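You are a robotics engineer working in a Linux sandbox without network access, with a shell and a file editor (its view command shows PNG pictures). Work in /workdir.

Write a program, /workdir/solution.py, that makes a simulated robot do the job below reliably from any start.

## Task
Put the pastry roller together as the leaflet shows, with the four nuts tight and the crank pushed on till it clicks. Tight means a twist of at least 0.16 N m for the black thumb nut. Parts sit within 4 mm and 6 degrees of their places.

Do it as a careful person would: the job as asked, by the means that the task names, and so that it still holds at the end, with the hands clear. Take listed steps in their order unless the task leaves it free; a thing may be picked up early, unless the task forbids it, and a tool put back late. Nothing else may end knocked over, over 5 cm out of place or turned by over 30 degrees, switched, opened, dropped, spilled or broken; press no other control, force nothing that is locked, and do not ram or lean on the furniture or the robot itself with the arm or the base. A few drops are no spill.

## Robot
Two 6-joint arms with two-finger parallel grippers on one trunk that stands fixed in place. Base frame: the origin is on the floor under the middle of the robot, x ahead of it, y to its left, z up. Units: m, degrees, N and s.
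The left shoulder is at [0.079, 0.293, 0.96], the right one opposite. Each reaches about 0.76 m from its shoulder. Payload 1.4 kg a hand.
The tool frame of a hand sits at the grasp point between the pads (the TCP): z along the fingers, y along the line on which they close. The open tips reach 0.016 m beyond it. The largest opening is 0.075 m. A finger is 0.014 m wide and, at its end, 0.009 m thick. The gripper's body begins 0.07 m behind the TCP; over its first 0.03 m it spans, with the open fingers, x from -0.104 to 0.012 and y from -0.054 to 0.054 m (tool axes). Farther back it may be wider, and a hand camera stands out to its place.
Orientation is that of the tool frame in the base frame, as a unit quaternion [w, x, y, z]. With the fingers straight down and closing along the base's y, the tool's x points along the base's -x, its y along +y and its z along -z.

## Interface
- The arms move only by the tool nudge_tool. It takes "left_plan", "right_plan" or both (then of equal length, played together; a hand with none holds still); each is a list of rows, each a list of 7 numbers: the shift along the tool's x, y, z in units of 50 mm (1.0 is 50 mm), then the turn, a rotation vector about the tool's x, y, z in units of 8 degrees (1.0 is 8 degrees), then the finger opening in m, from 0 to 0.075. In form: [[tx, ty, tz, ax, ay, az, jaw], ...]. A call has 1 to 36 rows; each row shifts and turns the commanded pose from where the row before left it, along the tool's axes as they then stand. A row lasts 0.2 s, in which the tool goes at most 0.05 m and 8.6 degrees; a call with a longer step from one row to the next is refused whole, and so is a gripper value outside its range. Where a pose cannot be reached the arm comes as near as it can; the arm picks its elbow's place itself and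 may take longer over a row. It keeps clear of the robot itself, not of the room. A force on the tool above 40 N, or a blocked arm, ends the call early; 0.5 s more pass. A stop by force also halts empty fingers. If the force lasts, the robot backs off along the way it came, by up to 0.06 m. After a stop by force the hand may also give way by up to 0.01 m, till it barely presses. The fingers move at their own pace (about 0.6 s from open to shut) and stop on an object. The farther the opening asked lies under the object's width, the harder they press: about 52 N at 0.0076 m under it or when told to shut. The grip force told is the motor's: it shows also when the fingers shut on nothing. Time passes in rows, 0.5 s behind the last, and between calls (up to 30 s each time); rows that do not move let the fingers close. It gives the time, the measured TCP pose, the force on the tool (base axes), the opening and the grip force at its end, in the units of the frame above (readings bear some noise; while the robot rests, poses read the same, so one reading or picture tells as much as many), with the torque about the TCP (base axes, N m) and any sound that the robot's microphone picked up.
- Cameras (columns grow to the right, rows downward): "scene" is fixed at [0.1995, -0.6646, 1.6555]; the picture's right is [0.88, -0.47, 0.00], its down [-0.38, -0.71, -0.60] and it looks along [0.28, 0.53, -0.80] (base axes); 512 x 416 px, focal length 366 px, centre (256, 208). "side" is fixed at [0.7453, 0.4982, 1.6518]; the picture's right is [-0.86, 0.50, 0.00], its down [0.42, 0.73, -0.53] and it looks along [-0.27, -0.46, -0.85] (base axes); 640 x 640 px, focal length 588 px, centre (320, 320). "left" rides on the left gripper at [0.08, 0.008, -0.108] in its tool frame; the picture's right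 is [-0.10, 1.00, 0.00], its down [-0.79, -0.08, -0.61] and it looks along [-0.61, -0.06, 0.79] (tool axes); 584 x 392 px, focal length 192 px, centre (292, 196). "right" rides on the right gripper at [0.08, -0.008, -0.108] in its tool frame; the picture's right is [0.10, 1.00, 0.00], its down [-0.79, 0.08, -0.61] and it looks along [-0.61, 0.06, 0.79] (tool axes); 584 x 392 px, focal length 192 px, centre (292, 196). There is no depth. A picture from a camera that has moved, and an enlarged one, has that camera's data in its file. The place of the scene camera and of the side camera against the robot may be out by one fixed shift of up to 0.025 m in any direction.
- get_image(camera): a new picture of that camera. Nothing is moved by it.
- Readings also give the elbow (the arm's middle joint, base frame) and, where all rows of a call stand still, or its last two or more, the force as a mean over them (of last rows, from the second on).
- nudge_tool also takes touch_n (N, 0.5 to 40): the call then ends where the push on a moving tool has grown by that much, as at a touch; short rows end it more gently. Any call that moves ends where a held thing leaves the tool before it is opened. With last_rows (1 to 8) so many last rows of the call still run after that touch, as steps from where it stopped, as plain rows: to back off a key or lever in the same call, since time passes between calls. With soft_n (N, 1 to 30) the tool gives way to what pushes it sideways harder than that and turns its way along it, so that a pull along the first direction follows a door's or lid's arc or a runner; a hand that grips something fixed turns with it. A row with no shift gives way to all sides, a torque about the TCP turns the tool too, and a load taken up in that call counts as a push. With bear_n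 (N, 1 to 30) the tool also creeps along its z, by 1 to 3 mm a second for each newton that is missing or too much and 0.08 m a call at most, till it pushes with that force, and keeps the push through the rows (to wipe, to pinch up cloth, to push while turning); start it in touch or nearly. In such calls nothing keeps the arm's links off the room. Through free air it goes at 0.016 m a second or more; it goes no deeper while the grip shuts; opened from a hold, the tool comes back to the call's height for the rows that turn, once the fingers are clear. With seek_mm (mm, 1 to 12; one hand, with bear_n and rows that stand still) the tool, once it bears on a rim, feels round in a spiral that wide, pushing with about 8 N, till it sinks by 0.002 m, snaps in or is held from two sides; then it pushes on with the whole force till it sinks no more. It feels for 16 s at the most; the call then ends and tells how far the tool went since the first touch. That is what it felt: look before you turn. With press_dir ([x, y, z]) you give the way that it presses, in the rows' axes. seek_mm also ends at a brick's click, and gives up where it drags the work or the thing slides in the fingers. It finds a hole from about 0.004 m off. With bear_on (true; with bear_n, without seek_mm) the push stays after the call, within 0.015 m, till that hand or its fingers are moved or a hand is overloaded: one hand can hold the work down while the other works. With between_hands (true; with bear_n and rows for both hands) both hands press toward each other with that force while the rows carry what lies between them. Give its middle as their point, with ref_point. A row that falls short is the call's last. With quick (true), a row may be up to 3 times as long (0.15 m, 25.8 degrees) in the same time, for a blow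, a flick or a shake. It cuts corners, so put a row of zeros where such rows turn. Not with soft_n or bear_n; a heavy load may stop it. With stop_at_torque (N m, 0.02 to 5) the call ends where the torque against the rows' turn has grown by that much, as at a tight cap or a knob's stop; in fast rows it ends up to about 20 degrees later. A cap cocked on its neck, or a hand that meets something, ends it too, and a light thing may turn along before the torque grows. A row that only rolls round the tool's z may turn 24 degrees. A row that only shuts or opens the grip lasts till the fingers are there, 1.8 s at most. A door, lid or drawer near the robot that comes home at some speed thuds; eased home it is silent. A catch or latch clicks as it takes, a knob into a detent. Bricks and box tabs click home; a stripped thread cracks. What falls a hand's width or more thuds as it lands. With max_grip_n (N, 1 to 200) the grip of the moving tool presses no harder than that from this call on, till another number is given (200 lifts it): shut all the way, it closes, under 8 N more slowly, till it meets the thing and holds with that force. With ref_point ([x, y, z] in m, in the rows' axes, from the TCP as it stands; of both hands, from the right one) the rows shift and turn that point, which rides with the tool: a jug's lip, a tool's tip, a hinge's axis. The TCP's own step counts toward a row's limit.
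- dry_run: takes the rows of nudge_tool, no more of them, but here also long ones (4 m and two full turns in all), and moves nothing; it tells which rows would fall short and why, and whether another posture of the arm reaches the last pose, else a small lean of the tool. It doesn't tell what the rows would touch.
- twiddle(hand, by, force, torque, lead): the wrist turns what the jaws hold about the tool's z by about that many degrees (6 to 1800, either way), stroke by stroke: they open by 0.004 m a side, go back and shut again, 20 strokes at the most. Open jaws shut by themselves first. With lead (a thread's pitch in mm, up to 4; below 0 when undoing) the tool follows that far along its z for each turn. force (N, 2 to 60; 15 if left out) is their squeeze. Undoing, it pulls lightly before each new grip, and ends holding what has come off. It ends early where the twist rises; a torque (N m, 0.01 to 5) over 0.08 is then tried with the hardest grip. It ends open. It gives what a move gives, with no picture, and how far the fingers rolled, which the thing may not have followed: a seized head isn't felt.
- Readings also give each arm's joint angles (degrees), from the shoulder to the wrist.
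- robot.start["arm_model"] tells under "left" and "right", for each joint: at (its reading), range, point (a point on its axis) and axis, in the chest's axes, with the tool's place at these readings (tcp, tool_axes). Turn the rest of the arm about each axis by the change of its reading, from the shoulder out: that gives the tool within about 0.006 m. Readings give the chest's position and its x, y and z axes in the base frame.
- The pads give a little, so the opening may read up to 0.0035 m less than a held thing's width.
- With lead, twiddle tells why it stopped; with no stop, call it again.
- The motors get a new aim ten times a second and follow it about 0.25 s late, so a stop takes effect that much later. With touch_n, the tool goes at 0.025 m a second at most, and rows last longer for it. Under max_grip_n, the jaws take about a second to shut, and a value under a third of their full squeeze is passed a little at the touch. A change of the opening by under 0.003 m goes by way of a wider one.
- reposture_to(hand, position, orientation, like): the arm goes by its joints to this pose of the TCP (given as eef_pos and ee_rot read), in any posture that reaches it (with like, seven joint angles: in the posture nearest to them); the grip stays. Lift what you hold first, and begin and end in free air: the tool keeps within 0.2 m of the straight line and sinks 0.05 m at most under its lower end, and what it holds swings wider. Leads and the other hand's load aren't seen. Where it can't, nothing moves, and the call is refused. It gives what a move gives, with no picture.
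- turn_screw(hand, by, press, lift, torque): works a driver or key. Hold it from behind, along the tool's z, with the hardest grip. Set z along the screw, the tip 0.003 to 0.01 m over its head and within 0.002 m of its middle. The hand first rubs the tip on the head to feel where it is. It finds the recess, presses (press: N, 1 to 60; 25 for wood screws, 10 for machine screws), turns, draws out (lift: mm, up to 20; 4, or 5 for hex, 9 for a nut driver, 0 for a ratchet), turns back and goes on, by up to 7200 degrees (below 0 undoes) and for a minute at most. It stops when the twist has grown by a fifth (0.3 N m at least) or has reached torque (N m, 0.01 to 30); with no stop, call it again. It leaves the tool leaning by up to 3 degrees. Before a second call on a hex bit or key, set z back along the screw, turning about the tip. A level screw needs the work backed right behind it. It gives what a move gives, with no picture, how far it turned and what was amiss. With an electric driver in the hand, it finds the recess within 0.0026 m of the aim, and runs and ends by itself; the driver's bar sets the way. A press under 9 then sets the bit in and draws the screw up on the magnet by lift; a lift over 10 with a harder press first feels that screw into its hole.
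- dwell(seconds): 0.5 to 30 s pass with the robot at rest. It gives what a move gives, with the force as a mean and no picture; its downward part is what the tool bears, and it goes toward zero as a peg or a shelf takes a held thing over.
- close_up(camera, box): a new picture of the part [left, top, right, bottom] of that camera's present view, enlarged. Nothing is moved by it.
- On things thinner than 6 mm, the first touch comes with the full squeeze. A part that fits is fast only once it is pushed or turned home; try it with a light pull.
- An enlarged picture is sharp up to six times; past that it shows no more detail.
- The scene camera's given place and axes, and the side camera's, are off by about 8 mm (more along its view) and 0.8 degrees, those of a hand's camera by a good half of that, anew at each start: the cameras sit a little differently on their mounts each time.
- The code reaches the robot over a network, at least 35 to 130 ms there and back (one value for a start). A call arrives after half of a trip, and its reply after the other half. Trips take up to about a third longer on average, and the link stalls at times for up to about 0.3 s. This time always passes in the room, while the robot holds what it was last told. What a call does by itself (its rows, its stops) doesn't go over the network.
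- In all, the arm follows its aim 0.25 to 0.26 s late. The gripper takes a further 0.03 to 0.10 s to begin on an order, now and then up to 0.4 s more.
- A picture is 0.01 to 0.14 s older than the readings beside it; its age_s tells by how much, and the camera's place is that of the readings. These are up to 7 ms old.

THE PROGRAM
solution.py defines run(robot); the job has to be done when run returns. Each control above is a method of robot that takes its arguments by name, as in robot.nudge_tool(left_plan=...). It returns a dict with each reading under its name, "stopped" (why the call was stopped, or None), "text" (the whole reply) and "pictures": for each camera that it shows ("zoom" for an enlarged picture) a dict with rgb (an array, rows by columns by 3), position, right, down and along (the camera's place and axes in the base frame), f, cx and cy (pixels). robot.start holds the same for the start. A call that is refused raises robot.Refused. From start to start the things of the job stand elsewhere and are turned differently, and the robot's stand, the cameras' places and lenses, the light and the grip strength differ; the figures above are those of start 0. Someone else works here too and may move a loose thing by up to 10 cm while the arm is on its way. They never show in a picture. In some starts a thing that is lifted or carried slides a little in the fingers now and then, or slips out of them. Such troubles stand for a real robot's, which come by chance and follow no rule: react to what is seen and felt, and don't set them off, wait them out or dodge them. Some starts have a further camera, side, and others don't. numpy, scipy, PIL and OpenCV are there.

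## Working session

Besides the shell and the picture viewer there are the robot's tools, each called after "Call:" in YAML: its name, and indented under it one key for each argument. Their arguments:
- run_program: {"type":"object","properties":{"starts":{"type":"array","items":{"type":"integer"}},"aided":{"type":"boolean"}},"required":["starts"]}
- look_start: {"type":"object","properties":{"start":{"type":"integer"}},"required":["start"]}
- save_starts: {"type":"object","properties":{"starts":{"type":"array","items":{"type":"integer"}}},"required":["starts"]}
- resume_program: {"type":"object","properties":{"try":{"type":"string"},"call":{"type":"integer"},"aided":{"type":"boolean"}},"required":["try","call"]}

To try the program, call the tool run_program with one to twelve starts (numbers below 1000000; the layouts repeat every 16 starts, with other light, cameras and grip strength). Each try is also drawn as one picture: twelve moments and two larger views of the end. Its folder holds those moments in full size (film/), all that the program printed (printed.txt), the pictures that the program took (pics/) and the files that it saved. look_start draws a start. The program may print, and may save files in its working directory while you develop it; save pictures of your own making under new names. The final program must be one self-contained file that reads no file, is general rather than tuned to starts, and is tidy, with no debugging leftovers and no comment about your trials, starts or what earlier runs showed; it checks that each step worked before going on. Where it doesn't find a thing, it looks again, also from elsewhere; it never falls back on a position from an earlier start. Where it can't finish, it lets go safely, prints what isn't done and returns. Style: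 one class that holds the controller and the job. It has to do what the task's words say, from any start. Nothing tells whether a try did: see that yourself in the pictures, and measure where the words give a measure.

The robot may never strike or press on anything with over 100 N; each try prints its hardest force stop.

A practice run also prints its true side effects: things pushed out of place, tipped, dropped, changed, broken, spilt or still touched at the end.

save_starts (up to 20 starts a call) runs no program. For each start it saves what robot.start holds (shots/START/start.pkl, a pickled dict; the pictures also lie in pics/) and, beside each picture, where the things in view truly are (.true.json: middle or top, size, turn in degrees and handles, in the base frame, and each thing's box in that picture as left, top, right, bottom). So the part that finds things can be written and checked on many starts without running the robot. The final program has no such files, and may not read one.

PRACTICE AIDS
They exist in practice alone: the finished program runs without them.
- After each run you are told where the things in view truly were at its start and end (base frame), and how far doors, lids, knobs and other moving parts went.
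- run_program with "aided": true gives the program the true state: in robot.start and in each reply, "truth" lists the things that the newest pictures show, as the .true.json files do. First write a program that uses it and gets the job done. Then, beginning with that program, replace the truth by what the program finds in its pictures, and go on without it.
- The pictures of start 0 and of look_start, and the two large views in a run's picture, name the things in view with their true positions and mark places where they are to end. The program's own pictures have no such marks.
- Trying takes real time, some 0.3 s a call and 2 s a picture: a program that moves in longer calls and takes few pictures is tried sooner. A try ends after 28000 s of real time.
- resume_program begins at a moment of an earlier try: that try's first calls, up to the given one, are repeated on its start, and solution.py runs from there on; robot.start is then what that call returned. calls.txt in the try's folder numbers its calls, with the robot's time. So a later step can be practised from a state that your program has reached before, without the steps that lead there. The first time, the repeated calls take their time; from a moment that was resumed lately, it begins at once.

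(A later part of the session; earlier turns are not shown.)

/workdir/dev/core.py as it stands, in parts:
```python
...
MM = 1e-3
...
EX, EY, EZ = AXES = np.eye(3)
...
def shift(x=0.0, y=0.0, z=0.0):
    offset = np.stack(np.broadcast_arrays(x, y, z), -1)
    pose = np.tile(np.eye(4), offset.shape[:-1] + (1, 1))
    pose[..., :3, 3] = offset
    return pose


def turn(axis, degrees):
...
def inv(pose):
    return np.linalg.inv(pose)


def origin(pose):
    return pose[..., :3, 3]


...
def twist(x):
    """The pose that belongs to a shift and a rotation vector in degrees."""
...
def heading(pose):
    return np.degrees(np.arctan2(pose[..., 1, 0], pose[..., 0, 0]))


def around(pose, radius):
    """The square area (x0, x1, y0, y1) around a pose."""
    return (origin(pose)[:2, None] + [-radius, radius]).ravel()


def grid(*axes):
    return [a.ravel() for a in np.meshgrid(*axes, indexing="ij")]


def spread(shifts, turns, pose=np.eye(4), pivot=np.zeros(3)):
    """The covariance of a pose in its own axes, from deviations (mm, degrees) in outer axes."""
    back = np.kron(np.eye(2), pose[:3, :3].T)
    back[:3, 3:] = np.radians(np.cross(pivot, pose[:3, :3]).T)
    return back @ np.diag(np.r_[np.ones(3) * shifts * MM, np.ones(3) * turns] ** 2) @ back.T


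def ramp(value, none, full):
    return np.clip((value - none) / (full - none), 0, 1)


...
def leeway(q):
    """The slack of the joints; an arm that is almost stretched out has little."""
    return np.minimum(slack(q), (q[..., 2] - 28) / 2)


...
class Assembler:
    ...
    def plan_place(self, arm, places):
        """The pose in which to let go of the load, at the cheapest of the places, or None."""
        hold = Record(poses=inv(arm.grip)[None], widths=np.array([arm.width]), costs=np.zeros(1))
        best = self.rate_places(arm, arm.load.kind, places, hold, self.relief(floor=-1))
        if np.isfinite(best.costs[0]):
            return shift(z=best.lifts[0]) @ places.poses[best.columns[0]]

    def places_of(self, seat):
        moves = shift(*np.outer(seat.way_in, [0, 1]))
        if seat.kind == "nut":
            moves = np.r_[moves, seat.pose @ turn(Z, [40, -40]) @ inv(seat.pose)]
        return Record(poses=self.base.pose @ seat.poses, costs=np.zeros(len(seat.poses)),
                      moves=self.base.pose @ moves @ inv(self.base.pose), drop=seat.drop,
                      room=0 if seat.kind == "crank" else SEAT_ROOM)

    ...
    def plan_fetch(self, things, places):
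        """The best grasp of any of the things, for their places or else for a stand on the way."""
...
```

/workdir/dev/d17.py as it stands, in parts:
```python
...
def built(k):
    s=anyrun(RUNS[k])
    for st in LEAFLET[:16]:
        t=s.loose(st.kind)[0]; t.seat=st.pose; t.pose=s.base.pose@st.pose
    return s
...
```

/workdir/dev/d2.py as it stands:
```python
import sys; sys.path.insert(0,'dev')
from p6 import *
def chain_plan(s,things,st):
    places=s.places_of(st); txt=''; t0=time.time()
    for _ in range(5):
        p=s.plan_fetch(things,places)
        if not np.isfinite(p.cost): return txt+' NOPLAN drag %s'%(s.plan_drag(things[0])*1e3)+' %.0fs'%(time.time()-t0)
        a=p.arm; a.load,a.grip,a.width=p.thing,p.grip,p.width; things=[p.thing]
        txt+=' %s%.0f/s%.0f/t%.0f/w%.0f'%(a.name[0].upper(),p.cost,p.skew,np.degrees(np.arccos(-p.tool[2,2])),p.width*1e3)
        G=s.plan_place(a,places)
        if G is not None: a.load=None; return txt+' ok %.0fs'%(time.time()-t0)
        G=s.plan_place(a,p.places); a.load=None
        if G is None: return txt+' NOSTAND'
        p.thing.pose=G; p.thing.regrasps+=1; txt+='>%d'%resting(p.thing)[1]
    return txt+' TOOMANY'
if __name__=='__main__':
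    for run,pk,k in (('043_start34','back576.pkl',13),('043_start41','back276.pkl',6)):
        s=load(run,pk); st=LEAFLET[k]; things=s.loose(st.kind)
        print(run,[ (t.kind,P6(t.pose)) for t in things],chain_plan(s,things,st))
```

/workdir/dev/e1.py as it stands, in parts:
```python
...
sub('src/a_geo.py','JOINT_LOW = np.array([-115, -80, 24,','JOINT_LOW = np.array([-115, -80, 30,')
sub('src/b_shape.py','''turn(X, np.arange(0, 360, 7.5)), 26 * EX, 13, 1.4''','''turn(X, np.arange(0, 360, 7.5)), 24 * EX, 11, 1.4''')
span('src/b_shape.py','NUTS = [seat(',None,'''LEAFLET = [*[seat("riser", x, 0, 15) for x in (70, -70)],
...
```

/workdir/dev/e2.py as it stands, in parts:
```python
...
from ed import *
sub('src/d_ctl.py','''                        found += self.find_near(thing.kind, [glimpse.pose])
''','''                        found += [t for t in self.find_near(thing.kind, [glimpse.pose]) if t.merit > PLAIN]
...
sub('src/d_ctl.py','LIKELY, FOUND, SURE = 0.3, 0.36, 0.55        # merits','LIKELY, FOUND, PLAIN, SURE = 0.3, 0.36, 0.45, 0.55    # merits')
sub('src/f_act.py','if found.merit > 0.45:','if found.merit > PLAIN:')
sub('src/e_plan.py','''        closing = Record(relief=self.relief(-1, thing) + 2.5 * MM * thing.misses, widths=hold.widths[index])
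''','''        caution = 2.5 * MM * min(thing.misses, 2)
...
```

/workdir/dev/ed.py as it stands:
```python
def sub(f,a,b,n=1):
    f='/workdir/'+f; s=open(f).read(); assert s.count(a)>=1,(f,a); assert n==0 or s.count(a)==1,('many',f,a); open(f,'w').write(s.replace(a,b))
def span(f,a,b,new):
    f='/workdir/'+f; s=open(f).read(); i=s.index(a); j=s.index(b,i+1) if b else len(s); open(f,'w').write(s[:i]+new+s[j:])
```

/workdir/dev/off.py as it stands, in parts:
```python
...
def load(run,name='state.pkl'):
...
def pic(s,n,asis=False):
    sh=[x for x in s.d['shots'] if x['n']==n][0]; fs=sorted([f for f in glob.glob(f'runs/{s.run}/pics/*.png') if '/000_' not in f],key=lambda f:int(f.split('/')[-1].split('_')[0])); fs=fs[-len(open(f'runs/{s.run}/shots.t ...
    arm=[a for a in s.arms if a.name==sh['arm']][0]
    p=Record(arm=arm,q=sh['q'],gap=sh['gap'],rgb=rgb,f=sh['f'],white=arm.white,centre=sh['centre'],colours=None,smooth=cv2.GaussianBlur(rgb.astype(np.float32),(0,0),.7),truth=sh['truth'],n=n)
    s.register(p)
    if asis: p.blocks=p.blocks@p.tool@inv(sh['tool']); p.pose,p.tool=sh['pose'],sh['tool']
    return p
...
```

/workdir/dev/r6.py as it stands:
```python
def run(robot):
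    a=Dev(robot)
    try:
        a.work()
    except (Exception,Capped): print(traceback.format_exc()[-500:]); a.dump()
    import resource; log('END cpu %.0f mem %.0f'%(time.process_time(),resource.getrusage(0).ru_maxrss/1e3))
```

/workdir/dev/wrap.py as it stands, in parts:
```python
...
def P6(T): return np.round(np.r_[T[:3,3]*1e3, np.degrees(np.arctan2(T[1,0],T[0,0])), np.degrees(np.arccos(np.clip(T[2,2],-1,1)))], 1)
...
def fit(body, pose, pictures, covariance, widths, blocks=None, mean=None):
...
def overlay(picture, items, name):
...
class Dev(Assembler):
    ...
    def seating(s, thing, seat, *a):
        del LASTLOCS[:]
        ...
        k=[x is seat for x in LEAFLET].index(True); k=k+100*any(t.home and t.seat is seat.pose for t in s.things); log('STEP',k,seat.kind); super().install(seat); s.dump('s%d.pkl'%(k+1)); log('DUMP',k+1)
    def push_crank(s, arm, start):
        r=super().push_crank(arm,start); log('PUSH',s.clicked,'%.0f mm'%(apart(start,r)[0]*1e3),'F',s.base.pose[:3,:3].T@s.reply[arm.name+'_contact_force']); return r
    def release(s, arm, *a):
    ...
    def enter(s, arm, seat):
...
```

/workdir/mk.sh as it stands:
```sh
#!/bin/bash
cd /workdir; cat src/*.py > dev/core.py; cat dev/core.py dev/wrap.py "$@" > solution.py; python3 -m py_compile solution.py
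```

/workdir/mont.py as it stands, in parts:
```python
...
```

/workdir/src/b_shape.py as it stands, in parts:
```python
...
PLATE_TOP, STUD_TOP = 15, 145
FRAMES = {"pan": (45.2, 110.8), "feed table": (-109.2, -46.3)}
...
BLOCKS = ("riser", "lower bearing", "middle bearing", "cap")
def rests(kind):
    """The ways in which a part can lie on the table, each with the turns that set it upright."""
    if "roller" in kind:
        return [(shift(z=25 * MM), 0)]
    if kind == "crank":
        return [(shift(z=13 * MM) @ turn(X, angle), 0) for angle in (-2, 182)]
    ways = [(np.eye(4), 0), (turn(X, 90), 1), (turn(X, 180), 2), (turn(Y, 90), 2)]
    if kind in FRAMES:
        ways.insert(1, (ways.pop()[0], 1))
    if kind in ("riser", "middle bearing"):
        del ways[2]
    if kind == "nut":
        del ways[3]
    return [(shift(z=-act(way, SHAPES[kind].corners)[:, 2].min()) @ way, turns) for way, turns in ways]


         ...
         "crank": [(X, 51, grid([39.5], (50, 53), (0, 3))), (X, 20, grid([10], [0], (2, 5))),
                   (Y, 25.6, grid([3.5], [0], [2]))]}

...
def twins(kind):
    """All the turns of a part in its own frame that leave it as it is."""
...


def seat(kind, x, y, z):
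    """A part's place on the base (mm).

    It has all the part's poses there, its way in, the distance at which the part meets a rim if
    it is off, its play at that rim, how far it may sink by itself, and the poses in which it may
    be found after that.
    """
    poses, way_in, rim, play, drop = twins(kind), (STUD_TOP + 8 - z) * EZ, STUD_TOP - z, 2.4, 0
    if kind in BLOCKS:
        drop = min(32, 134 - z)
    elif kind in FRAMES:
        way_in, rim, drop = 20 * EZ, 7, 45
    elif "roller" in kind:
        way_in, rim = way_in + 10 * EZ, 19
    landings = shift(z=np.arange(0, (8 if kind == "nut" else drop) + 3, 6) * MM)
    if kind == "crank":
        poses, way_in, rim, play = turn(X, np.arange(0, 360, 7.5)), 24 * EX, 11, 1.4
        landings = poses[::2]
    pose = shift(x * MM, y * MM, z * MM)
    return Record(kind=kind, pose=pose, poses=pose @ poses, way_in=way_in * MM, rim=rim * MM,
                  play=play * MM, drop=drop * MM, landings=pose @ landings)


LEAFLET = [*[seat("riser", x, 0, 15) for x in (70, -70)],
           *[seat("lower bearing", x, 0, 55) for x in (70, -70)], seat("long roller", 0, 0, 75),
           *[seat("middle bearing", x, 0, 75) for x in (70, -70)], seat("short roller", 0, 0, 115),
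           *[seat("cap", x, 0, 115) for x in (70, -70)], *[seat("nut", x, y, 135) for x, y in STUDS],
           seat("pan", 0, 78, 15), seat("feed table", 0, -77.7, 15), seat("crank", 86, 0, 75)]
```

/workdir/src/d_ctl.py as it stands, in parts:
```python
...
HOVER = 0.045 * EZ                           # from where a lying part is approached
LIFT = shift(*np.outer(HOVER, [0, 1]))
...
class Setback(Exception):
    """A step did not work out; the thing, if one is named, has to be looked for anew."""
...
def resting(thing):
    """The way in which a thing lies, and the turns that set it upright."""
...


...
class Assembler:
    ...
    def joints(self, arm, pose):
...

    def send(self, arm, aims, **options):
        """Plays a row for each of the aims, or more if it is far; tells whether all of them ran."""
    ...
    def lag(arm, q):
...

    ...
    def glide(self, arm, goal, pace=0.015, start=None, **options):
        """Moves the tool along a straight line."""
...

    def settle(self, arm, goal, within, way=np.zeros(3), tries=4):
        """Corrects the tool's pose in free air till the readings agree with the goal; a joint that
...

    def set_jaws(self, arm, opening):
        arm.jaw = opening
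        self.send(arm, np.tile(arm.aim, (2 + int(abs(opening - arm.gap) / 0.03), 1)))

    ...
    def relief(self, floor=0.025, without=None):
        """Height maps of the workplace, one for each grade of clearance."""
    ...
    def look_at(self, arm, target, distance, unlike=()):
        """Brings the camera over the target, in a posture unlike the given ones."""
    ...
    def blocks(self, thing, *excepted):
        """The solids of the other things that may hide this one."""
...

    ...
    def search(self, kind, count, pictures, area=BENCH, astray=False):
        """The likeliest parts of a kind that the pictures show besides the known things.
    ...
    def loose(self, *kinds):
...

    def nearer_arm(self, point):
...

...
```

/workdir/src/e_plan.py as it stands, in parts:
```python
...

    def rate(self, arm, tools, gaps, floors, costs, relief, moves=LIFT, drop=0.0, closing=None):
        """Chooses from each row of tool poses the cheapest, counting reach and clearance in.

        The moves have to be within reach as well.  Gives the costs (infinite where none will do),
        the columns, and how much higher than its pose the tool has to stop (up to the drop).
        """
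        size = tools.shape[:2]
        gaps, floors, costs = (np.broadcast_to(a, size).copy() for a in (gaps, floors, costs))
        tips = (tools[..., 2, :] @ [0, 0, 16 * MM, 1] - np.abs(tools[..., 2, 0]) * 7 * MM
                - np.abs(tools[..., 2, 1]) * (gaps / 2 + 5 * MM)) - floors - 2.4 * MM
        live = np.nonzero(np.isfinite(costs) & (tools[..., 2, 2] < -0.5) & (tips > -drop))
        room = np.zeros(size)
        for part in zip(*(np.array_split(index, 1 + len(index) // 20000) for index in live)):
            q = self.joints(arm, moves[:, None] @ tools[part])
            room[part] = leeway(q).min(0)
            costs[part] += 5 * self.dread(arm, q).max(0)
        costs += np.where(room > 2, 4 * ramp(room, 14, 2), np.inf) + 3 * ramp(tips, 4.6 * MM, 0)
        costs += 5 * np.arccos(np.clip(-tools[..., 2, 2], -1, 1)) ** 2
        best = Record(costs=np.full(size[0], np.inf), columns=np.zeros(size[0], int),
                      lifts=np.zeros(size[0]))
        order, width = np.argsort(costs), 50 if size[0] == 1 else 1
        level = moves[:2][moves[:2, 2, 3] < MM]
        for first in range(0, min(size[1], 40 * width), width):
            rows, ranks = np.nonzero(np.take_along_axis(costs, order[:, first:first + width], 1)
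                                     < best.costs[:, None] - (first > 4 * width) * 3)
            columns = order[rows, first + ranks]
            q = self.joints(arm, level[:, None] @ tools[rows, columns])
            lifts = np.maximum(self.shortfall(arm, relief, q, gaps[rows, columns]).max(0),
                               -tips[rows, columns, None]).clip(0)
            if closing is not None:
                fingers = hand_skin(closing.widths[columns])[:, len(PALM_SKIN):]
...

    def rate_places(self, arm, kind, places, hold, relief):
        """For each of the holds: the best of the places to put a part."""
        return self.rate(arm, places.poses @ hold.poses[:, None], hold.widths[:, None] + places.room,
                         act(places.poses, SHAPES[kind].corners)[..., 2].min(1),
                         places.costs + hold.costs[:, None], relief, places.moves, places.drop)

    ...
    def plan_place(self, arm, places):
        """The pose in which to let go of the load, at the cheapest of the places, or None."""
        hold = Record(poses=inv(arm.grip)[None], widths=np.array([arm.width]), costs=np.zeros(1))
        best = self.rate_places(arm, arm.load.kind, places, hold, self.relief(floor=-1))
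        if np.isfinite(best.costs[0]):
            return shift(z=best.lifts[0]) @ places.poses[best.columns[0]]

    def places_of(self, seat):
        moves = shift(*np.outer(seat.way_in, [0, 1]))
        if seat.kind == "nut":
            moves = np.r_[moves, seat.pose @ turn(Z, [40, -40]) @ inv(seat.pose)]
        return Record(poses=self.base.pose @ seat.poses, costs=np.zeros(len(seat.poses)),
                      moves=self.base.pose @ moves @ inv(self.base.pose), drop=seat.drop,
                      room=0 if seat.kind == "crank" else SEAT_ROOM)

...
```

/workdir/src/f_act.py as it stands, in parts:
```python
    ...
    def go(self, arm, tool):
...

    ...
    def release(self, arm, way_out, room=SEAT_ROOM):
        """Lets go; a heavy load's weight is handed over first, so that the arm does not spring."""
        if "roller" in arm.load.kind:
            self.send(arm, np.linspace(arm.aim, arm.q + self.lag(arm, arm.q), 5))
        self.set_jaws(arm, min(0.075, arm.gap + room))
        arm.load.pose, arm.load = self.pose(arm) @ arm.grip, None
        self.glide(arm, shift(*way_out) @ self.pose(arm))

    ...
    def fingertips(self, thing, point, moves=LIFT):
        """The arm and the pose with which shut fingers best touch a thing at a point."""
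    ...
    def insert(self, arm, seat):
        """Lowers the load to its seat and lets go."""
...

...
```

```bash
cd /workdir && export OMP_NUM_THREADS=1 && grep -n "" runs/047_start91/log.txt | sed -n 572,640p | cut -c1-200; cat > dev/d23.py <<'EOF'
import sys; sys.path.insert(0,'dev')
from off import *
s=load('047_start90','back1478.pkl')
ims=[]
for sh in s.d['shots']:
    if 1326<sh['n']<1348:
        p=pic(s,sh['n']); cv2.imwrite('/tmp/p%d.png'%sh['n'],p.rgb[:,:,::-1]); ims.append('/tmp/p%d.png'%sh['n'])
print(ims)
EOF
python3 dev/d23.py; python3 mont.py /tmp/m.png 3 1 /tmp/p13[234]*.png
```

```text
572:[729 1581]   shut 19.2
573:[731 1583] inspect crank pic 731 merit 0.72 score 0.72 share 0.54 gap 19.2 moved [-0.9 -0.1 -0.8 -0.1 -1.2 -0.1] 
574:[733 1590]   release crank [304.8  71.7  19.9 112.    2. ]
575:[736 1592] sight crank pic 736 merit 0.59 score 0.59 share 0.79 moved [ 0.8  0.  -1.8 -0.4  0.2  0.3] 
576:[739 1597] sight crank pic 739 merit 0.51 score 0.51 share 1.00 moved [-0.4  0.5  1.1 -2.5 -0.4 -0.1] 
577:[739 1597] PICK crank right cost 12.5 skew 0 gap 71 tool [ 542.5 -143.5  765.1  -59.9  160.1] grip [39.5 52.3 11.7]
578:[740 1600]   settle 1 [  3.    0.8 -14.7  -0.6   4.7  -0.1] -> [-2.9  0.8  1.5 -0.   0.6 -0.4]
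579:[742 1602]   settle 1 [ 1.1 -1.4 -2.   0.2 -0.3  0. ] -> [-0.5  1.  -1.  -0.2  0.3  0.1]
580:[742 1602]   settle 0 [-0.5  1.  -1.  -0.2  0.3  0.1] -> [-0.5  1.  -1.  -0.2  0.3  0.1]
581:[743 1603]   shut 50.0
582:[745 1604] inspect crank pic 745 merit 0.57 score 0.57 share 0.96 gap 50.0 moved [-0.4  0.1  1.6  0.3  3.  -1.2] 
583:[747 1611] inspect crank pic 747 merit 0.55 score 0.57 share 0.97 gap 50.0 moved [ 0.1 -0.  -0.3  0.1  0.6 -0. ] 
584:[748 1611] base right pic 748 score 0.49 share 0.36 innov [-1.1 -1.4 -0.7  0.1 -0.5 -0. ] -> [421.84  83.98 740.24 -81.96] 
585:[752 1615]   settle 4 [-2.9 -4.6 -6.2  0.   1.  -0.3] -> [-1.6 -0.3  0.  -0.2 -0.1  0. ]
586:[753 1615] inspect crank pic 753 merit 0.54 score 0.58 share 0.97 gap 50.0 moved [ 0.3 -0.  -0.3 -0.2 -0.8 -0.1] 
587:[754 1615] base right pic 754 score 0.49 share 0.36 innov [ 2.3  0.8  0.1  0.2 -0.3  0. ] -> [421.75  83.72 740.83 -81.97] 
588:[755 1618]   ENTER True aim [90. -0. 75.  0. 45.] at [99.   0.9 76.  -0.3 45.1] F [ 1.67 -1.75  0.2 ]
589:[756 1620]   ENTER True aim [90.  -0.5 74.4  0.  45. ] at [98.9  0.5 75.1 -0.4 45.3] F [ 2.91 -0.82 -0.11]
590:[757 1622]   ENTER True aim [90.  -0.4 74.9  0.  45. ] at [92.3 -2.4 75.2  0.1 45. ] F [ 0.72 -1.31 -0.1 ]
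591:[758 1623]   ENTER True aim [86.  -0.4 74.9  0.  45. ] at [89.5 -2.3 75.3  0.1 44.8] F [ 1.3 -1.5 -1. ]
592:[759 1624]     glide True off [-1.  -9.3  1.8  1.3  0.4 -0.4] F [-0.7, -4.0, -1.1]
593:[760 1625]     glide True off [ -1.1 -15.    2.2   2.4   0.7  -0.6] F [-3.0, -5.4, 1.2]
594:[761 1626]     glide True off [ -0.7 -20.7   2.7   3.3   1.1  -0.8] F [-3.3, -6.5, 2.9]
595:[762 1628]     glide True off [ -0.6 -27.7   3.6   4.5   1.3  -1.1] F [-4.6, -8.3, 3.4]
596:[763 1629]     glide True off [  0.1 -33.1   4.8   5.4   1.5  -1.1] F [-4.1, -9.1, 3.4]
597:[764 1630]     glide True off [  0.2 -39.4   5.3   6.7   1.8  -1.4] F [-5.2, -11.8, 4.1]
598:[765 1631]     glide True off [ -0.1 -45.5   6.6   7.9   2.3  -2.1] F [-4.0, -11.7, 4.6]
599:[766 1633]     glide True off [  0.6 -51.3   8.    8.8   2.4  -2.2] F [-3.5, -13.4, 5.7]
600:[766 1633] PUSH False 48 mm F [12.78 -5.34  5.7 ]
601:[767 1635]   release crank [92.6 -1.3 76.  -0.2 44.8]
602:[769 1638]     glide True off [ 3.3  6.3 -0.7 -1.1 -0.9  0.4] F [-0.9, -1.4, -1.1]
603:[771 1640] base right pic 771 score 0.47 share 0.60 innov [ 0.4 -1.2  0.9 -0.  -0.  -0.3] -> [421.36  83.55 740.32 -82.1 ] 
604:[773 1646] base right pic 773 score 0.47 share 0.50 innov [-1.2 -1.3  1.2 -0.1 -0.2  0.1] -> [421.04  83.98 740.23 -82.1 ] 
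605:[775 1654] base right pic 775 score 0.55 share 0.44 innov [ 0.4 -0.2 -1.8  0.3 -0.3 -0.2] -> [420.49  84.04 740.69 -82.23] 
606:[775 1654] SETBACK the crank is not on the base
607:[781 1669] search crank 3
608:[807 1716] search crank 12
609:[833 1782] search crank 12
610:[833 1782] REFIND crank [436.7 -11.4 819.5 -82.5  45.3] -> [436.7 -11.4 819.5 -82.5  45.3] missing
611:[833 1782] STEP 16 crank
612:[835 1814] base right pic 835 score 0.47 share 0.60 innov [ 1.1  0.1  0.9 -0.  -0.  -0.1] -> [420.61  83.77 740.67 -82.27] 
613:[837 1820] base right pic 837 score 0.47 share 0.51 innov [-0.3 -0.5  1.3 -0.  -0.2  0.1] -> [420.41  83.99 740.64 -82.25] 
614:[839 1828] base right pic 839 score 0.57 share 0.46 innov [ 0.5  1.  -1.2  0.3 -0.2 -0.2] -> [420.21  83.96 740.81 -82.34] 
615:[839 1828] SETBACK the crank is not on the base
616:[845 1843] search crank 3
617:[871 1889] search crank 12
618:[897 1954] search crank 12 [711.1 -73.3 761.5  84.7 175.4] 0.37
619:[903 1995] search crank 3 [808.2 -75.3 768.3  91.7  11.8] 0.31
620:[903 1995] REFIND crank [436.7 -11.4 819.5 -82.5  45.3] -> [436.7 -11.4 819.5 -82.5  45.3] missing
621:[903 1995] STEP 16 crank
622:[905 2007] base right pic 905 score 0.47 share 0.59 innov [-1.3 -1.6  1.3 -0.   0.   0.3] -> [419.99  84.18 740.57 -82.29] 
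623:[907 2013] base right pic 907 score 0.47 share 0.51 innov [ 0.3 -1.1  0.8 -0.1 -0.2  0.1] -> [419.79  84.28 740.53 -82.29] 
624:[909 2021] base right pic 909 score 0.55 share 0.44 innov [ 0.3  0.8 -1.4  0.2 -0.1 -0.2] -> [419.73  84.34 740.53 -82.36] 
625:[909 2021] SETBACK the crank is not on the base
626:[915 2036] search crank 3
627:[941 2081] search crank 12
628:[967 2147] search crank 12
629:[967 2147] REFIND crank [436.7 -11.4 819.5 -82.5  45.3] -> [436.7 -11.4 819.5 -82.5  45.3] missing
630:[967 2147] STEP 16 crank
631:[969 2179] base right pic 969 score 0.46 share 0.60 innov [ 0.8  0.2  1.  -0.1  0.1  0. ] -> [419.91  84.1  740.61 -82.36] 
632:[971 2185] base right pic 971 score 0.47 share 0.51 innov [ 0.1 -0.3  1.  -0.  -0.2  0.1] -> [419.82  84.19 740.62 -82.33] 
633:[973 2192] base right pic 973 score 0.55 share 0.45 innov [-0.2  0.  -1.1  0.1 -0.1 -0.1] -> [419.7   84.31 740.69 -82.37] 
634:[973 2192] SETBACK the crank is not on the base
635:[979 2206] search crank 3
636:[1005 2250] search crank 12
637:[1031 2316] search crank 12
638:[1031 2316] REFIND crank [436.7 -11.4 819.5 -82.5  45.3] -> [436.7 -11.4 819.5 -82.5  45.3] missing
639:[1031 2316] STEP 16 crank
640:[1033 2349] base right pic 1033 score 0.46 share 0.60 innov [ 1.8  0.3  0.5 -0.1 -0.1 -0.1] -> [419.96  83.94 740.79 -82.4 ] 
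['/tmp/p1330.png', '/tmp/p1332.png', '/tmp/p1334.png', '/tmp/p1335.png', '/tmp/p1337.png', '/tmp/p1339.png', '/tmp/p1341.png', '/tmp/p1343.png', '/tmp/p1345.png', '/tmp/p1347.png']
```

View /tmp/m.png

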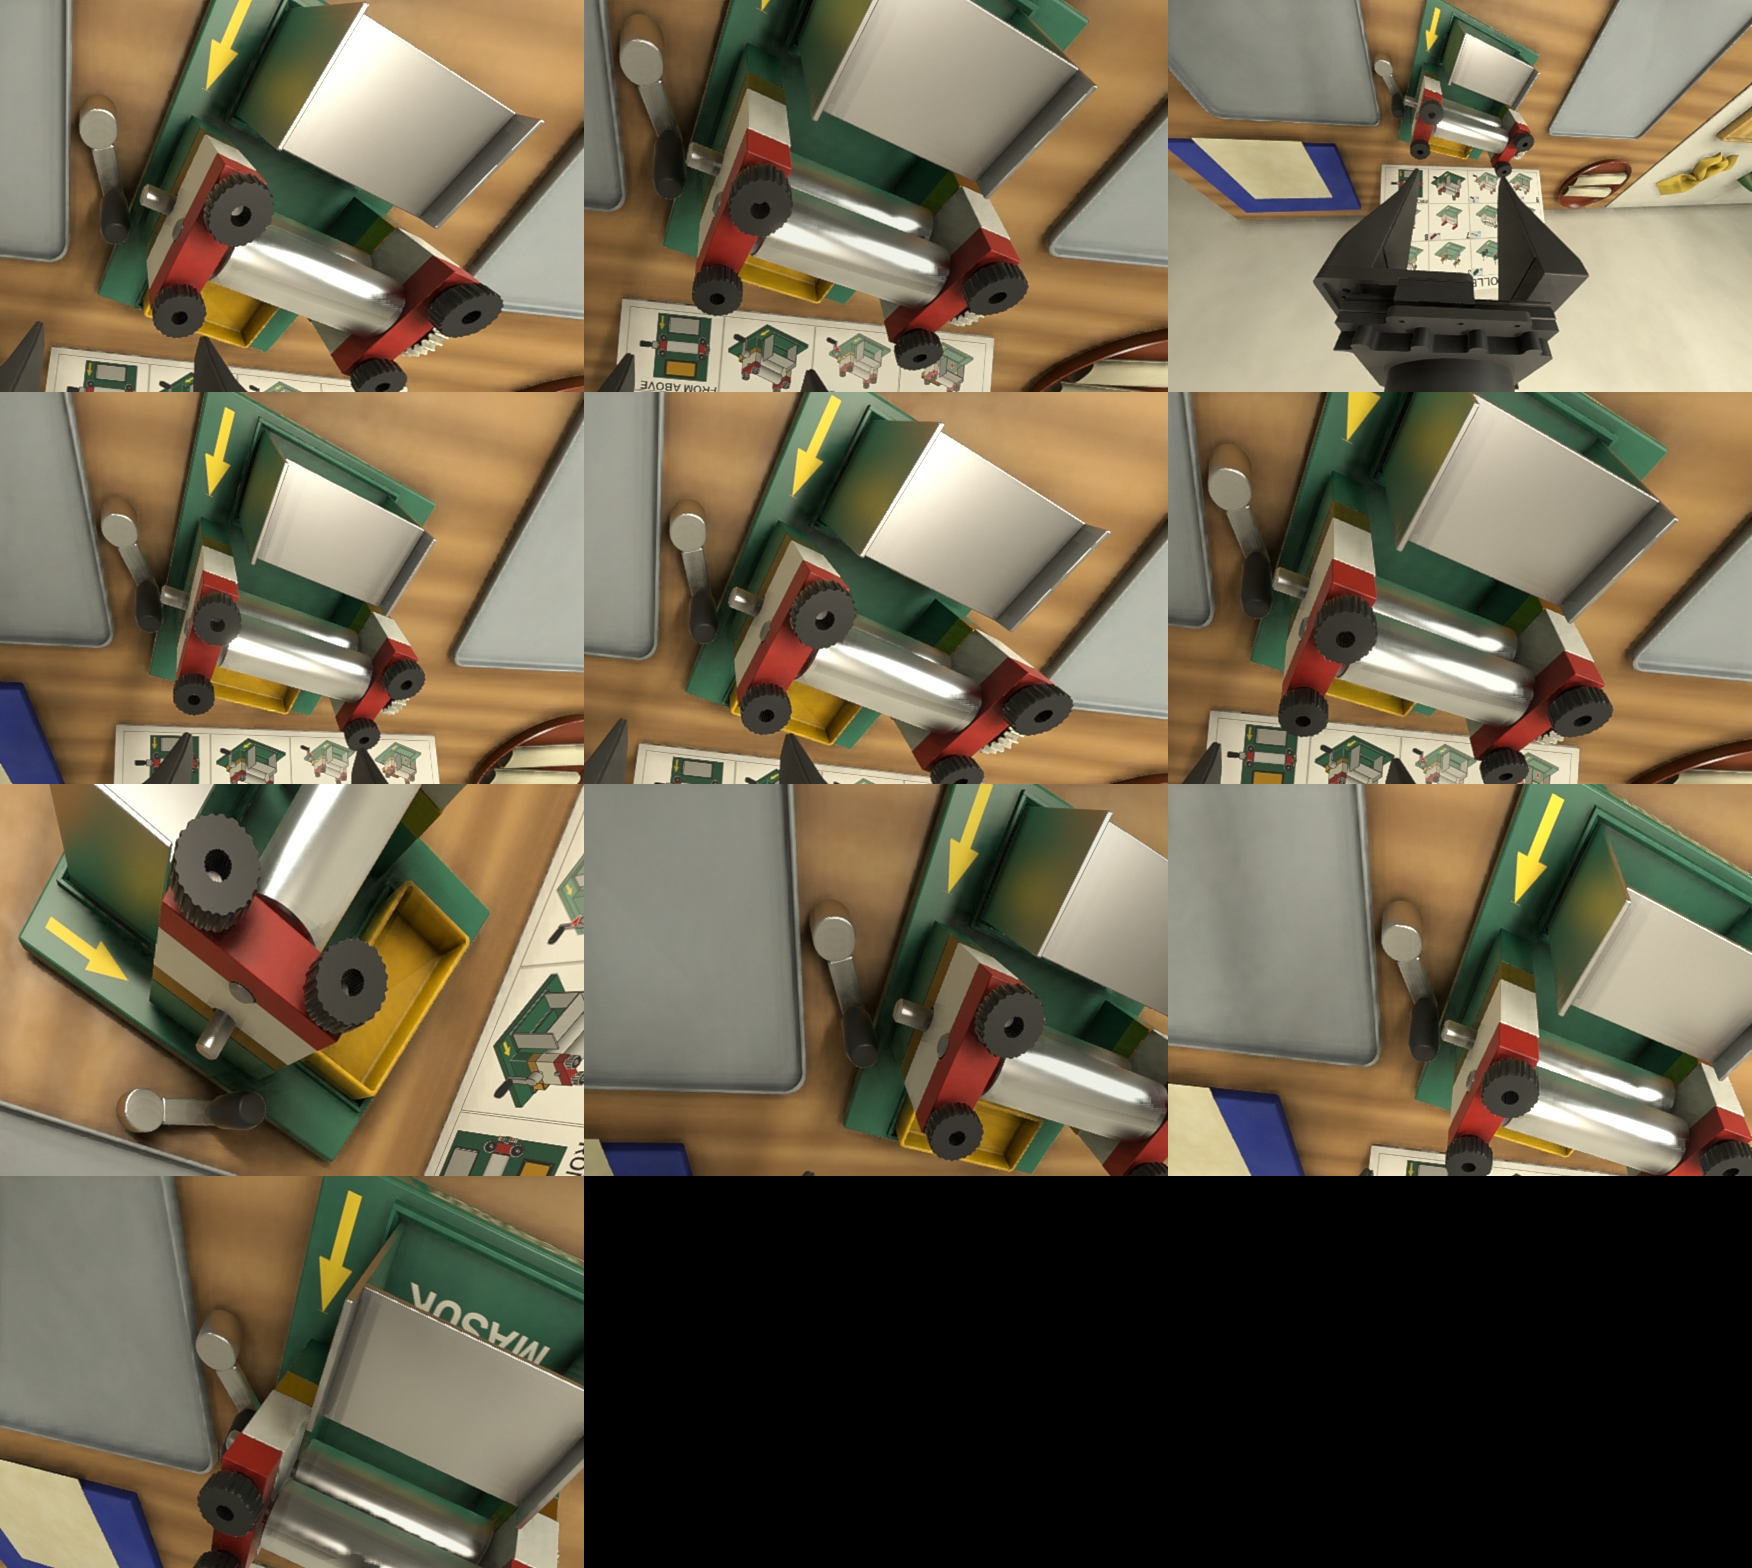

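```bash
cd /workdir && export OMP_NUM_THREADS=1 && cat > /tmp/e3.py <<'EOF'
import sys; sys.path.insert(0,'/workdir/dev')
from ed import *
sub('src/b_shape.py','''        return [(shift(z=13 * MM) @ turn(X, angle), 0) for angle in (-2, 182)]
''','''        return [*[(shift(z=13 * MM) @ turn(X, angle), 0) for angle in (-2, 182)],
                (shift(z=4 * MM) @ turn(Y, -90) @ turn(Z, 17), 1)]
''')
sub('src/b_shape.py','''                   (Y, 25.6, grid([3.5], [0], [2]))]}''','''                   (Y, 25.6, grid([3.5], [0], [2])), (Z, 25.6, grid([12], [0], [0]))]}''')
span('src/b_shape.py','def seat(kind, x, y, z):','LEAFLET = ','''def seat(kind, x, y, z):
    """A part's place on the base (mm).

    It has all the part's poses there with their costs, its way in, the distance at which the part
    meets a rim if it is off, its play at that rim, how far it may sink by itself, and the poses in
    which it may be found after that.
    """
    poses, way_in, rim, play, drop = twins(kind), (STUD_TOP + 8 - z) * EZ, STUD_TOP - z, 2.4, 0
    if kind in BLOCKS:
        drop = min(32, 134 - z)
    elif kind in FRAMES:
        way_in, rim, drop = 20 * EZ, 7, 45
    elif "roller" in kind:
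        way_in, rim = way_in + 10 * EZ, 19
    costs = np.zeros(len(poses))
    landings = shift(z=np.arange(0, (8 if kind == "nut" else drop) + 3, 6) * MM)
    if kind == "crank":
        # The roller gives way to the push, so the hand needs room beyond the crank's place.
        depth, skew, lever = grid((-4, 1), (0, 2, -2), np.arange(0, 360, 7.5))
        poses = shift(depth * MM) @ turn(Z, skew) @ turn(X, lever)
        costs, way_in, rim, play = 8 * (depth > 0) + 2 * np.abs(skew), 24 * EX, 11, 1.4
        depth, lever = grid((0, 6, 12), np.arange(-90, 270, 15))
        landings = shift(depth * MM) @ turn(X, lever)
    pose = shift(x * MM, y * MM, z * MM)
    return Record(kind=kind, pose=pose, poses=pose @ poses, costs=costs, way_in=way_in * MM,
                  rim=rim * MM, play=play * MM, drop=drop * MM, landings=pose @ landings)


''')
sub('src/e_plan.py','costs=np.zeros(len(seat.poses)),','costs=seat.costs,')
sub('src/e_plan.py','min(size[1], 40 * width)','min(size[1], 2000 if size[0] == 1 else 64)')
sub('src/e_plan.py','moves=LIFT, drop=0.0, closing=None):','moves=LIFT, drop=0.0, least=2, closing=None):')
sub('src/e_plan.py','''The moves have to be within reach as well.  Gives the costs (infinite where none will do),
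        the columns, and how much higher than its pose the tool has to stop (up to the drop).''','''The moves have to be within reach as well, with the least leeway.  Gives the costs (infinite
        where none will do), the columns, and how much higher the tool has to stop (up to the drop).''')
sub('src/e_plan.py','np.where(room > 2, 4 * ramp(room, 14, 2), np.inf)','np.where(room > least, ramp(room, 14, -10) * 8, np.inf)')
sub('src/e_plan.py','def rate_places(self, arm, kind, places, hold, relief):','def rate_places(self, arm, kind, places, hold, relief, least=2):')
sub('src/e_plan.py','relief, places.moves, places.drop)','relief, places.moves, places.drop, least)')
sub('src/e_plan.py','hold, self.relief(floor=-1))\n        if np.isfinite','hold, self.relief(floor=-1), 0.3)\n        if np.isfinite')
span('src/h_crank.py','    def push_crank',None,'''    def push_crank(self, arm, start, steps):
        """Pushes along the shaft, ever harder, till a click is heard; gives the last aim."""
        step = shift(*self.base.pose[:3, X] * -6 * MM)
        for _ in range(steps):
            if self.clicked or not self.glide(arm, step @ start, 0.004, start, rest=1):
                break
            start = step @ start
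        return start

    def start_crank(self, arm, seat):
        """Slides the crank on the shaft and pushes it home; if it clicks, the roller is drawn back
        to the middle of its play."""
        self.clicked = False
        entered, _ = self.enter(arm, seat)
        pushed = self.push_crank(arm, entered, 5)
        if self.clicked:
            self.glide(arm, entered, 0.006, pushed, rest=1)
        else:
            self.ease(arm)
        self.release(arm, HOVER, 7 * MM if self.clicked else 5 * MM)

    def click_crank(self, crank, seat):
        """Makes sure that the crank is on; if it has not clicked, the finger tips push its hub."""
        spot = origin(self.base.pose @ seat.pose @ shift(0.04))
        for _ in range(3):
            self.look_at(self.nearer_arm(spot), spot, 0.26)
            offset = self.seating(crank, seat)
            if self.clicked:
                return
            behind = origin(self.base.pose @ seat.pose @ shift(offset[X] + 0.036, 0, -0.006))
            moves = shift(*np.array([np.zeros(3), -0.02 * self.base.pose[:3, X], HOVER]).T)
            arm, tool = self.fingertips(crank, behind, moves)
            self.go(arm, shift(*HOVER) @ tool)
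            self.settle(arm, tool, 2 * MM)
            self.glide(arm, tool, start=self.push_crank(arm, tool, 9))
            self.glide(arm, shift(*HOVER) @ tool)
        raise Setback("the crank does not click")
''')
sub('src/f_act.py','''            self.send(arm, np.linspace(arm.aim, arm.q + self.lag(arm, arm.q), 5))
''','''            self.ease(arm)
''')
sub('src/d_ctl.py','''    def set_jaws(self, arm, opening):''','''    def ease(self, arm):
        """Takes the strain off the arm without moving it."""
        self.send(arm, np.linspace(arm.aim, arm.q + self.lag(arm, arm.q), 5))

    def set_jaws(self, arm, opening):''')
sub('dev/wrap.py','''    def push_crank(s, arm, start):
        r=super().push_crank(arm,start);''','''    def push_crank(s, arm, start, steps):
        r=super().push_crank(arm,start,steps);''')
EOF
python3 /tmp/e3.py && ./mk.sh dev/r6.py && cat > dev/d23.py <<'EOF'
import sys; sys.path.insert(0,'dev')
from d2 import *
s=load('047_start90','back1341.pkl'); s.d['shots']=load('047_start90','back1478.pkl').d['shots']
t=[t for t in s.things if t.kind=='crank'][0]; s.things=[x for x in s.things if x is not t]
pics=[pic(s,n) for n in (1343,1345,1347)]
t0=time.time(); f=s.search('crank',1,pics,around(t.pose,.2),astray=True); print(time.time()-t0,[(P6(x.pose),x.merit,resting(x)[1],x.pose[2,:3]) for x in f])
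if f:
    x=f[0]; x.pose=fit(x.body,x.pose,pics,spread(8,6),(4,2.5,1.5),s.blocks(x)).pose; print(P6(x.pose),x.pose[2,:3])
    cv2.imwrite('/tmp/m.png',np.hstack([overlay(p,[(x.body,x.pose,(255,0,255))]) for p in pics]))
    s.things.append(x); print(chain_plan(s,[x],LEAFLET[16]))
EOF
python3 dev/d23.py
```

```text
15.215742111206055 [(array([ 454. , -215.2,  743.2,   17.5,   90. ]), np.float64(0.4367878862859192), 1, array([ 0.96, -0.28, -0.  ]))]
[ 453.8 -216.2  743.9   23.7   91.9] [ 0.96 -0.28 -0.03]
 R30/s45/t36/w26 ok 16s
```

View /tmp/m.png

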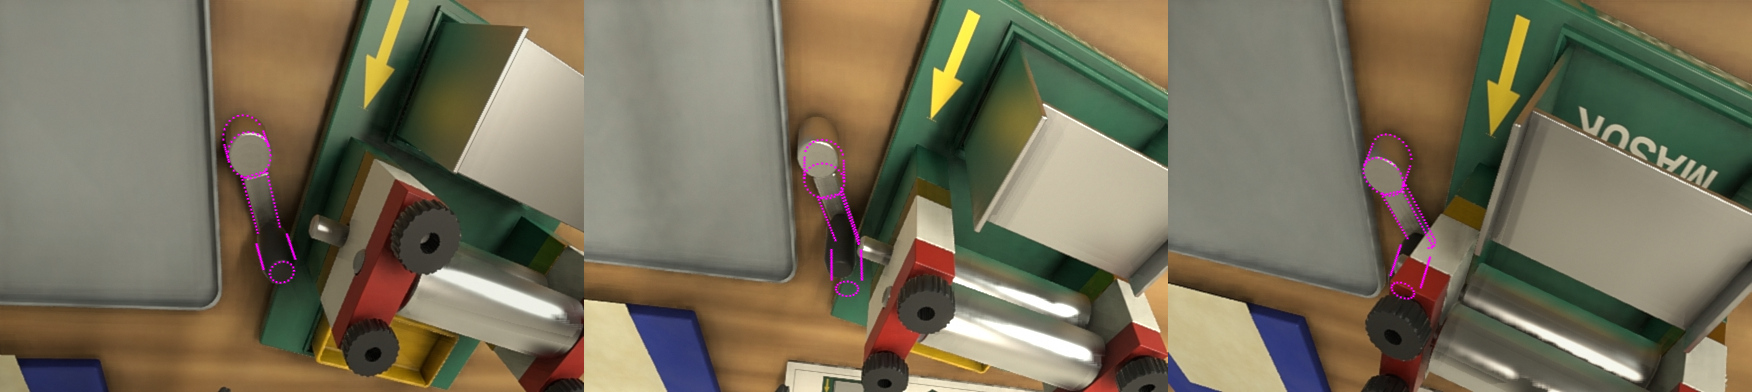

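```bash
cd /workdir && export OMP_NUM_THREADS=1 && cat > dev/d24.py <<'EOF'
import sys; sys.path.insert(0,'dev')
from d17 import *
for k in map(int,sys.argv[1:]):
    s=built(k); st=LEAFLET[16]; things=s.loose('crank'); places=s.places_of(st); txt=''; t0=time.time()
    for _ in range(4):
        p=s.plan_fetch(things,places)
        if not np.isfinite(p.cost): txt+=' NOPLAN'; break
        a=p.arm; a.load,a.grip,a.width=p.thing,p.grip,p.width
        txt+=' %s%.0f/s%.0f/t%.0f/w%.0f'%(a.name[0].upper(),p.cost,p.skew,np.degrees(np.arccos(-p.tool[2,2])),p.width*1e3)
        G=s.plan_place(a,places)
        if G is not None:
            L=inv(s.base.pose)@G; T=G@inv(a.grip); q=s.joints(a,T); LT=inv(s.base.pose)@T
            ok=0
            for n in range(20):
                g=a.grip; a.grip=twist(np.random.randn(6)*[1.2e-3,.2e-3,1.2e-3,.4,2,.4])@g; G2=s.plan_place(a,places); a.grip=g
                ok+=0 if G2 is None else 1+100*((inv(s.base.pose)@G2)[0,3]<.084)
            txt+=' x %.0f skew %.0f lever %.0f toolz %s toolx %s q %s lee %.1f robust %d'%(L[0,3]*1e3,heading(L),np.degrees(np.arctan2(L[2,1],L[2,2])),LT[:3,2],LT[:3,0],np.round(q),leeway(q),ok); break
        G=s.plan_place(a,p.places); a.load=None
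        if G is None: txt+=' NOSTAND'; break
        p.thing.pose=G; p.thing.regrasps+=1
    print(k,'%.0fs'%(time.time()-t0),txt,flush=True)
EOF
(python3 dev/d24.py 0 1 2 3 4 5 6 7 > /tmp/a.txt & python3 dev/d24.py 8 9 10 11 12 13 14 15 > /tmp/b.txt; wait); cat /tmp/a.txt /tmp/b.txt
```

```text
0 35s  R13/s0/t28/w20 R5/s0/t2/w51 x 82 skew 0 lever -15 toolz [-0.   -0.26 -0.97] toolx [-0.   -0.97  0.26] q [  8.   7. 145.  24. -15. 101.] lee 16.3 robust 2020
1 22s  R11/s0/t5/w20 R8/s0/t5/w51 x 82 skew 0 lever -15 toolz [ 0.   -0.13 -0.99] toolx [-0.   -0.99  0.13] q [14. 69. 38. 83. -3. 14.] lee 4.5 robust 1919
2 8s  R15/s0/t19/w51 x 82 skew -0 lever -30 toolz [ 0.   -0.13 -0.99] toolx [-0.   -0.99  0.13] q [10. 68. 42. 77.  1. -3.] lee 6.8 robust 610
3 7s  R7/s0/t12/w51 x 82 skew -0 lever -30 toolz [ 0.   -0.26 -0.97] toolx [-0.   -0.97  0.26] q [ 2. 47. 86. 62. -1.  2.] lee 25.2 robust 2020
4 6s  R13/s0/t20/w51 x 82 skew 0 lever -30 toolz [ 0.   -0.13 -0.99] toolx [-0.   -0.99  0.13] q [ 7. 56. 67. 68. -3. 13.] lee 18.6 robust 2020
5 19s  R9/s0/t13/w20 R6/s0/t5/w51 x 82 skew 0 lever -15 toolz [ 0.   -0.13 -0.99] toolx [-0.   -0.99  0.13] q [ 2. 62. 50. 76. -1.  4.] lee 11.1 robust 2020
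6 20s  R12/s0/t13/w20 R8/s0/t2/w51 x 82 skew -0 lever -8 toolz [ 0.   -0.13 -0.99] toolx [-0.   -0.99  0.13] q [ 9. 66. 41. 79. -1.  7.] lee 6.6 robust 2020
7 9s  R6/s0/t3/w51 x 82 skew -0 lever -8 toolz [-0.   -0.13 -0.99] toolx [-0.   -0.99  0.13] q [ 7. 38. 92. 55.  2.  2.] lee 32.1 robust 2020
8 44s  R26/s0/t12/w20 R21/s0/t40/w51 x 87 skew 0 lever 38 toolz [-0. -0. -1.] toolx [ 0.  1. -0.] q [ 27.  22. 106.  50.  -2.  29.] lee 36.7 robust 15
9 34s  R18/s0/t3/w20 L8/s0/t17/w51 x 82 skew -0 lever 0 toolz [-0.   -0.26 -0.97] toolx [-0.   -0.97  0.26] q [-69.  49.  74.  52. -12. 106.] lee 10.6 robust 2020
10 21s  R15/s0/t4/w20 R12/s0/t17/w51 x 82 skew -0 lever 15 toolz [-0. -0. -1.] toolx [-0. -1.  0.] q [ 9. 60. 46. 69.  0. 25.] lee 8.9 robust 2020
11 26s  R16/s0/t3/w20 R12/s0/t17/w51 x 82 skew 0 lever 53 toolz [-0.    0.61 -0.79] toolx [-0.   -0.79 -0.61] q [37. 30. 99. 18. 17. 25.] lee 35.4 robust 1920
12 15s  R14/s0/t20/w51 x 82 skew -0 lever -30 toolz [ 0.   -0.13 -0.99] toolx [-0.   -0.99  0.13] q [  65.   40.   94.   46.    9. -107.] lee 9.6 robust 1015
13 10s  R12/s0/t20/w51 x 82 skew 0 lever -38 toolz [ 0.   -0.26 -0.97] toolx [-0.   -0.97  0.26] q [ 36.  63.  56.  63.  15. -79.] lee 14.1 robust 1919
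14 8s  R6/s0/t14/w51 x 82 skew -0 lever -30 toolz [ 0.   -0.26 -0.97] toolx [-0.   -0.97  0.26] q [-3. 51. 77. 65. -0. -4.] lee 22.4 robust 2020
15 39s  R11/s0/t13/w20 R4/s0/t9/w51 x 82 skew -0 lever 0 toolz [-0.   -0.13 -0.99] toolx [-0.   -0.99  0.13] q [-12.   0. 144.  34.  -8.  81.] lee 25.8 robust 2020
```

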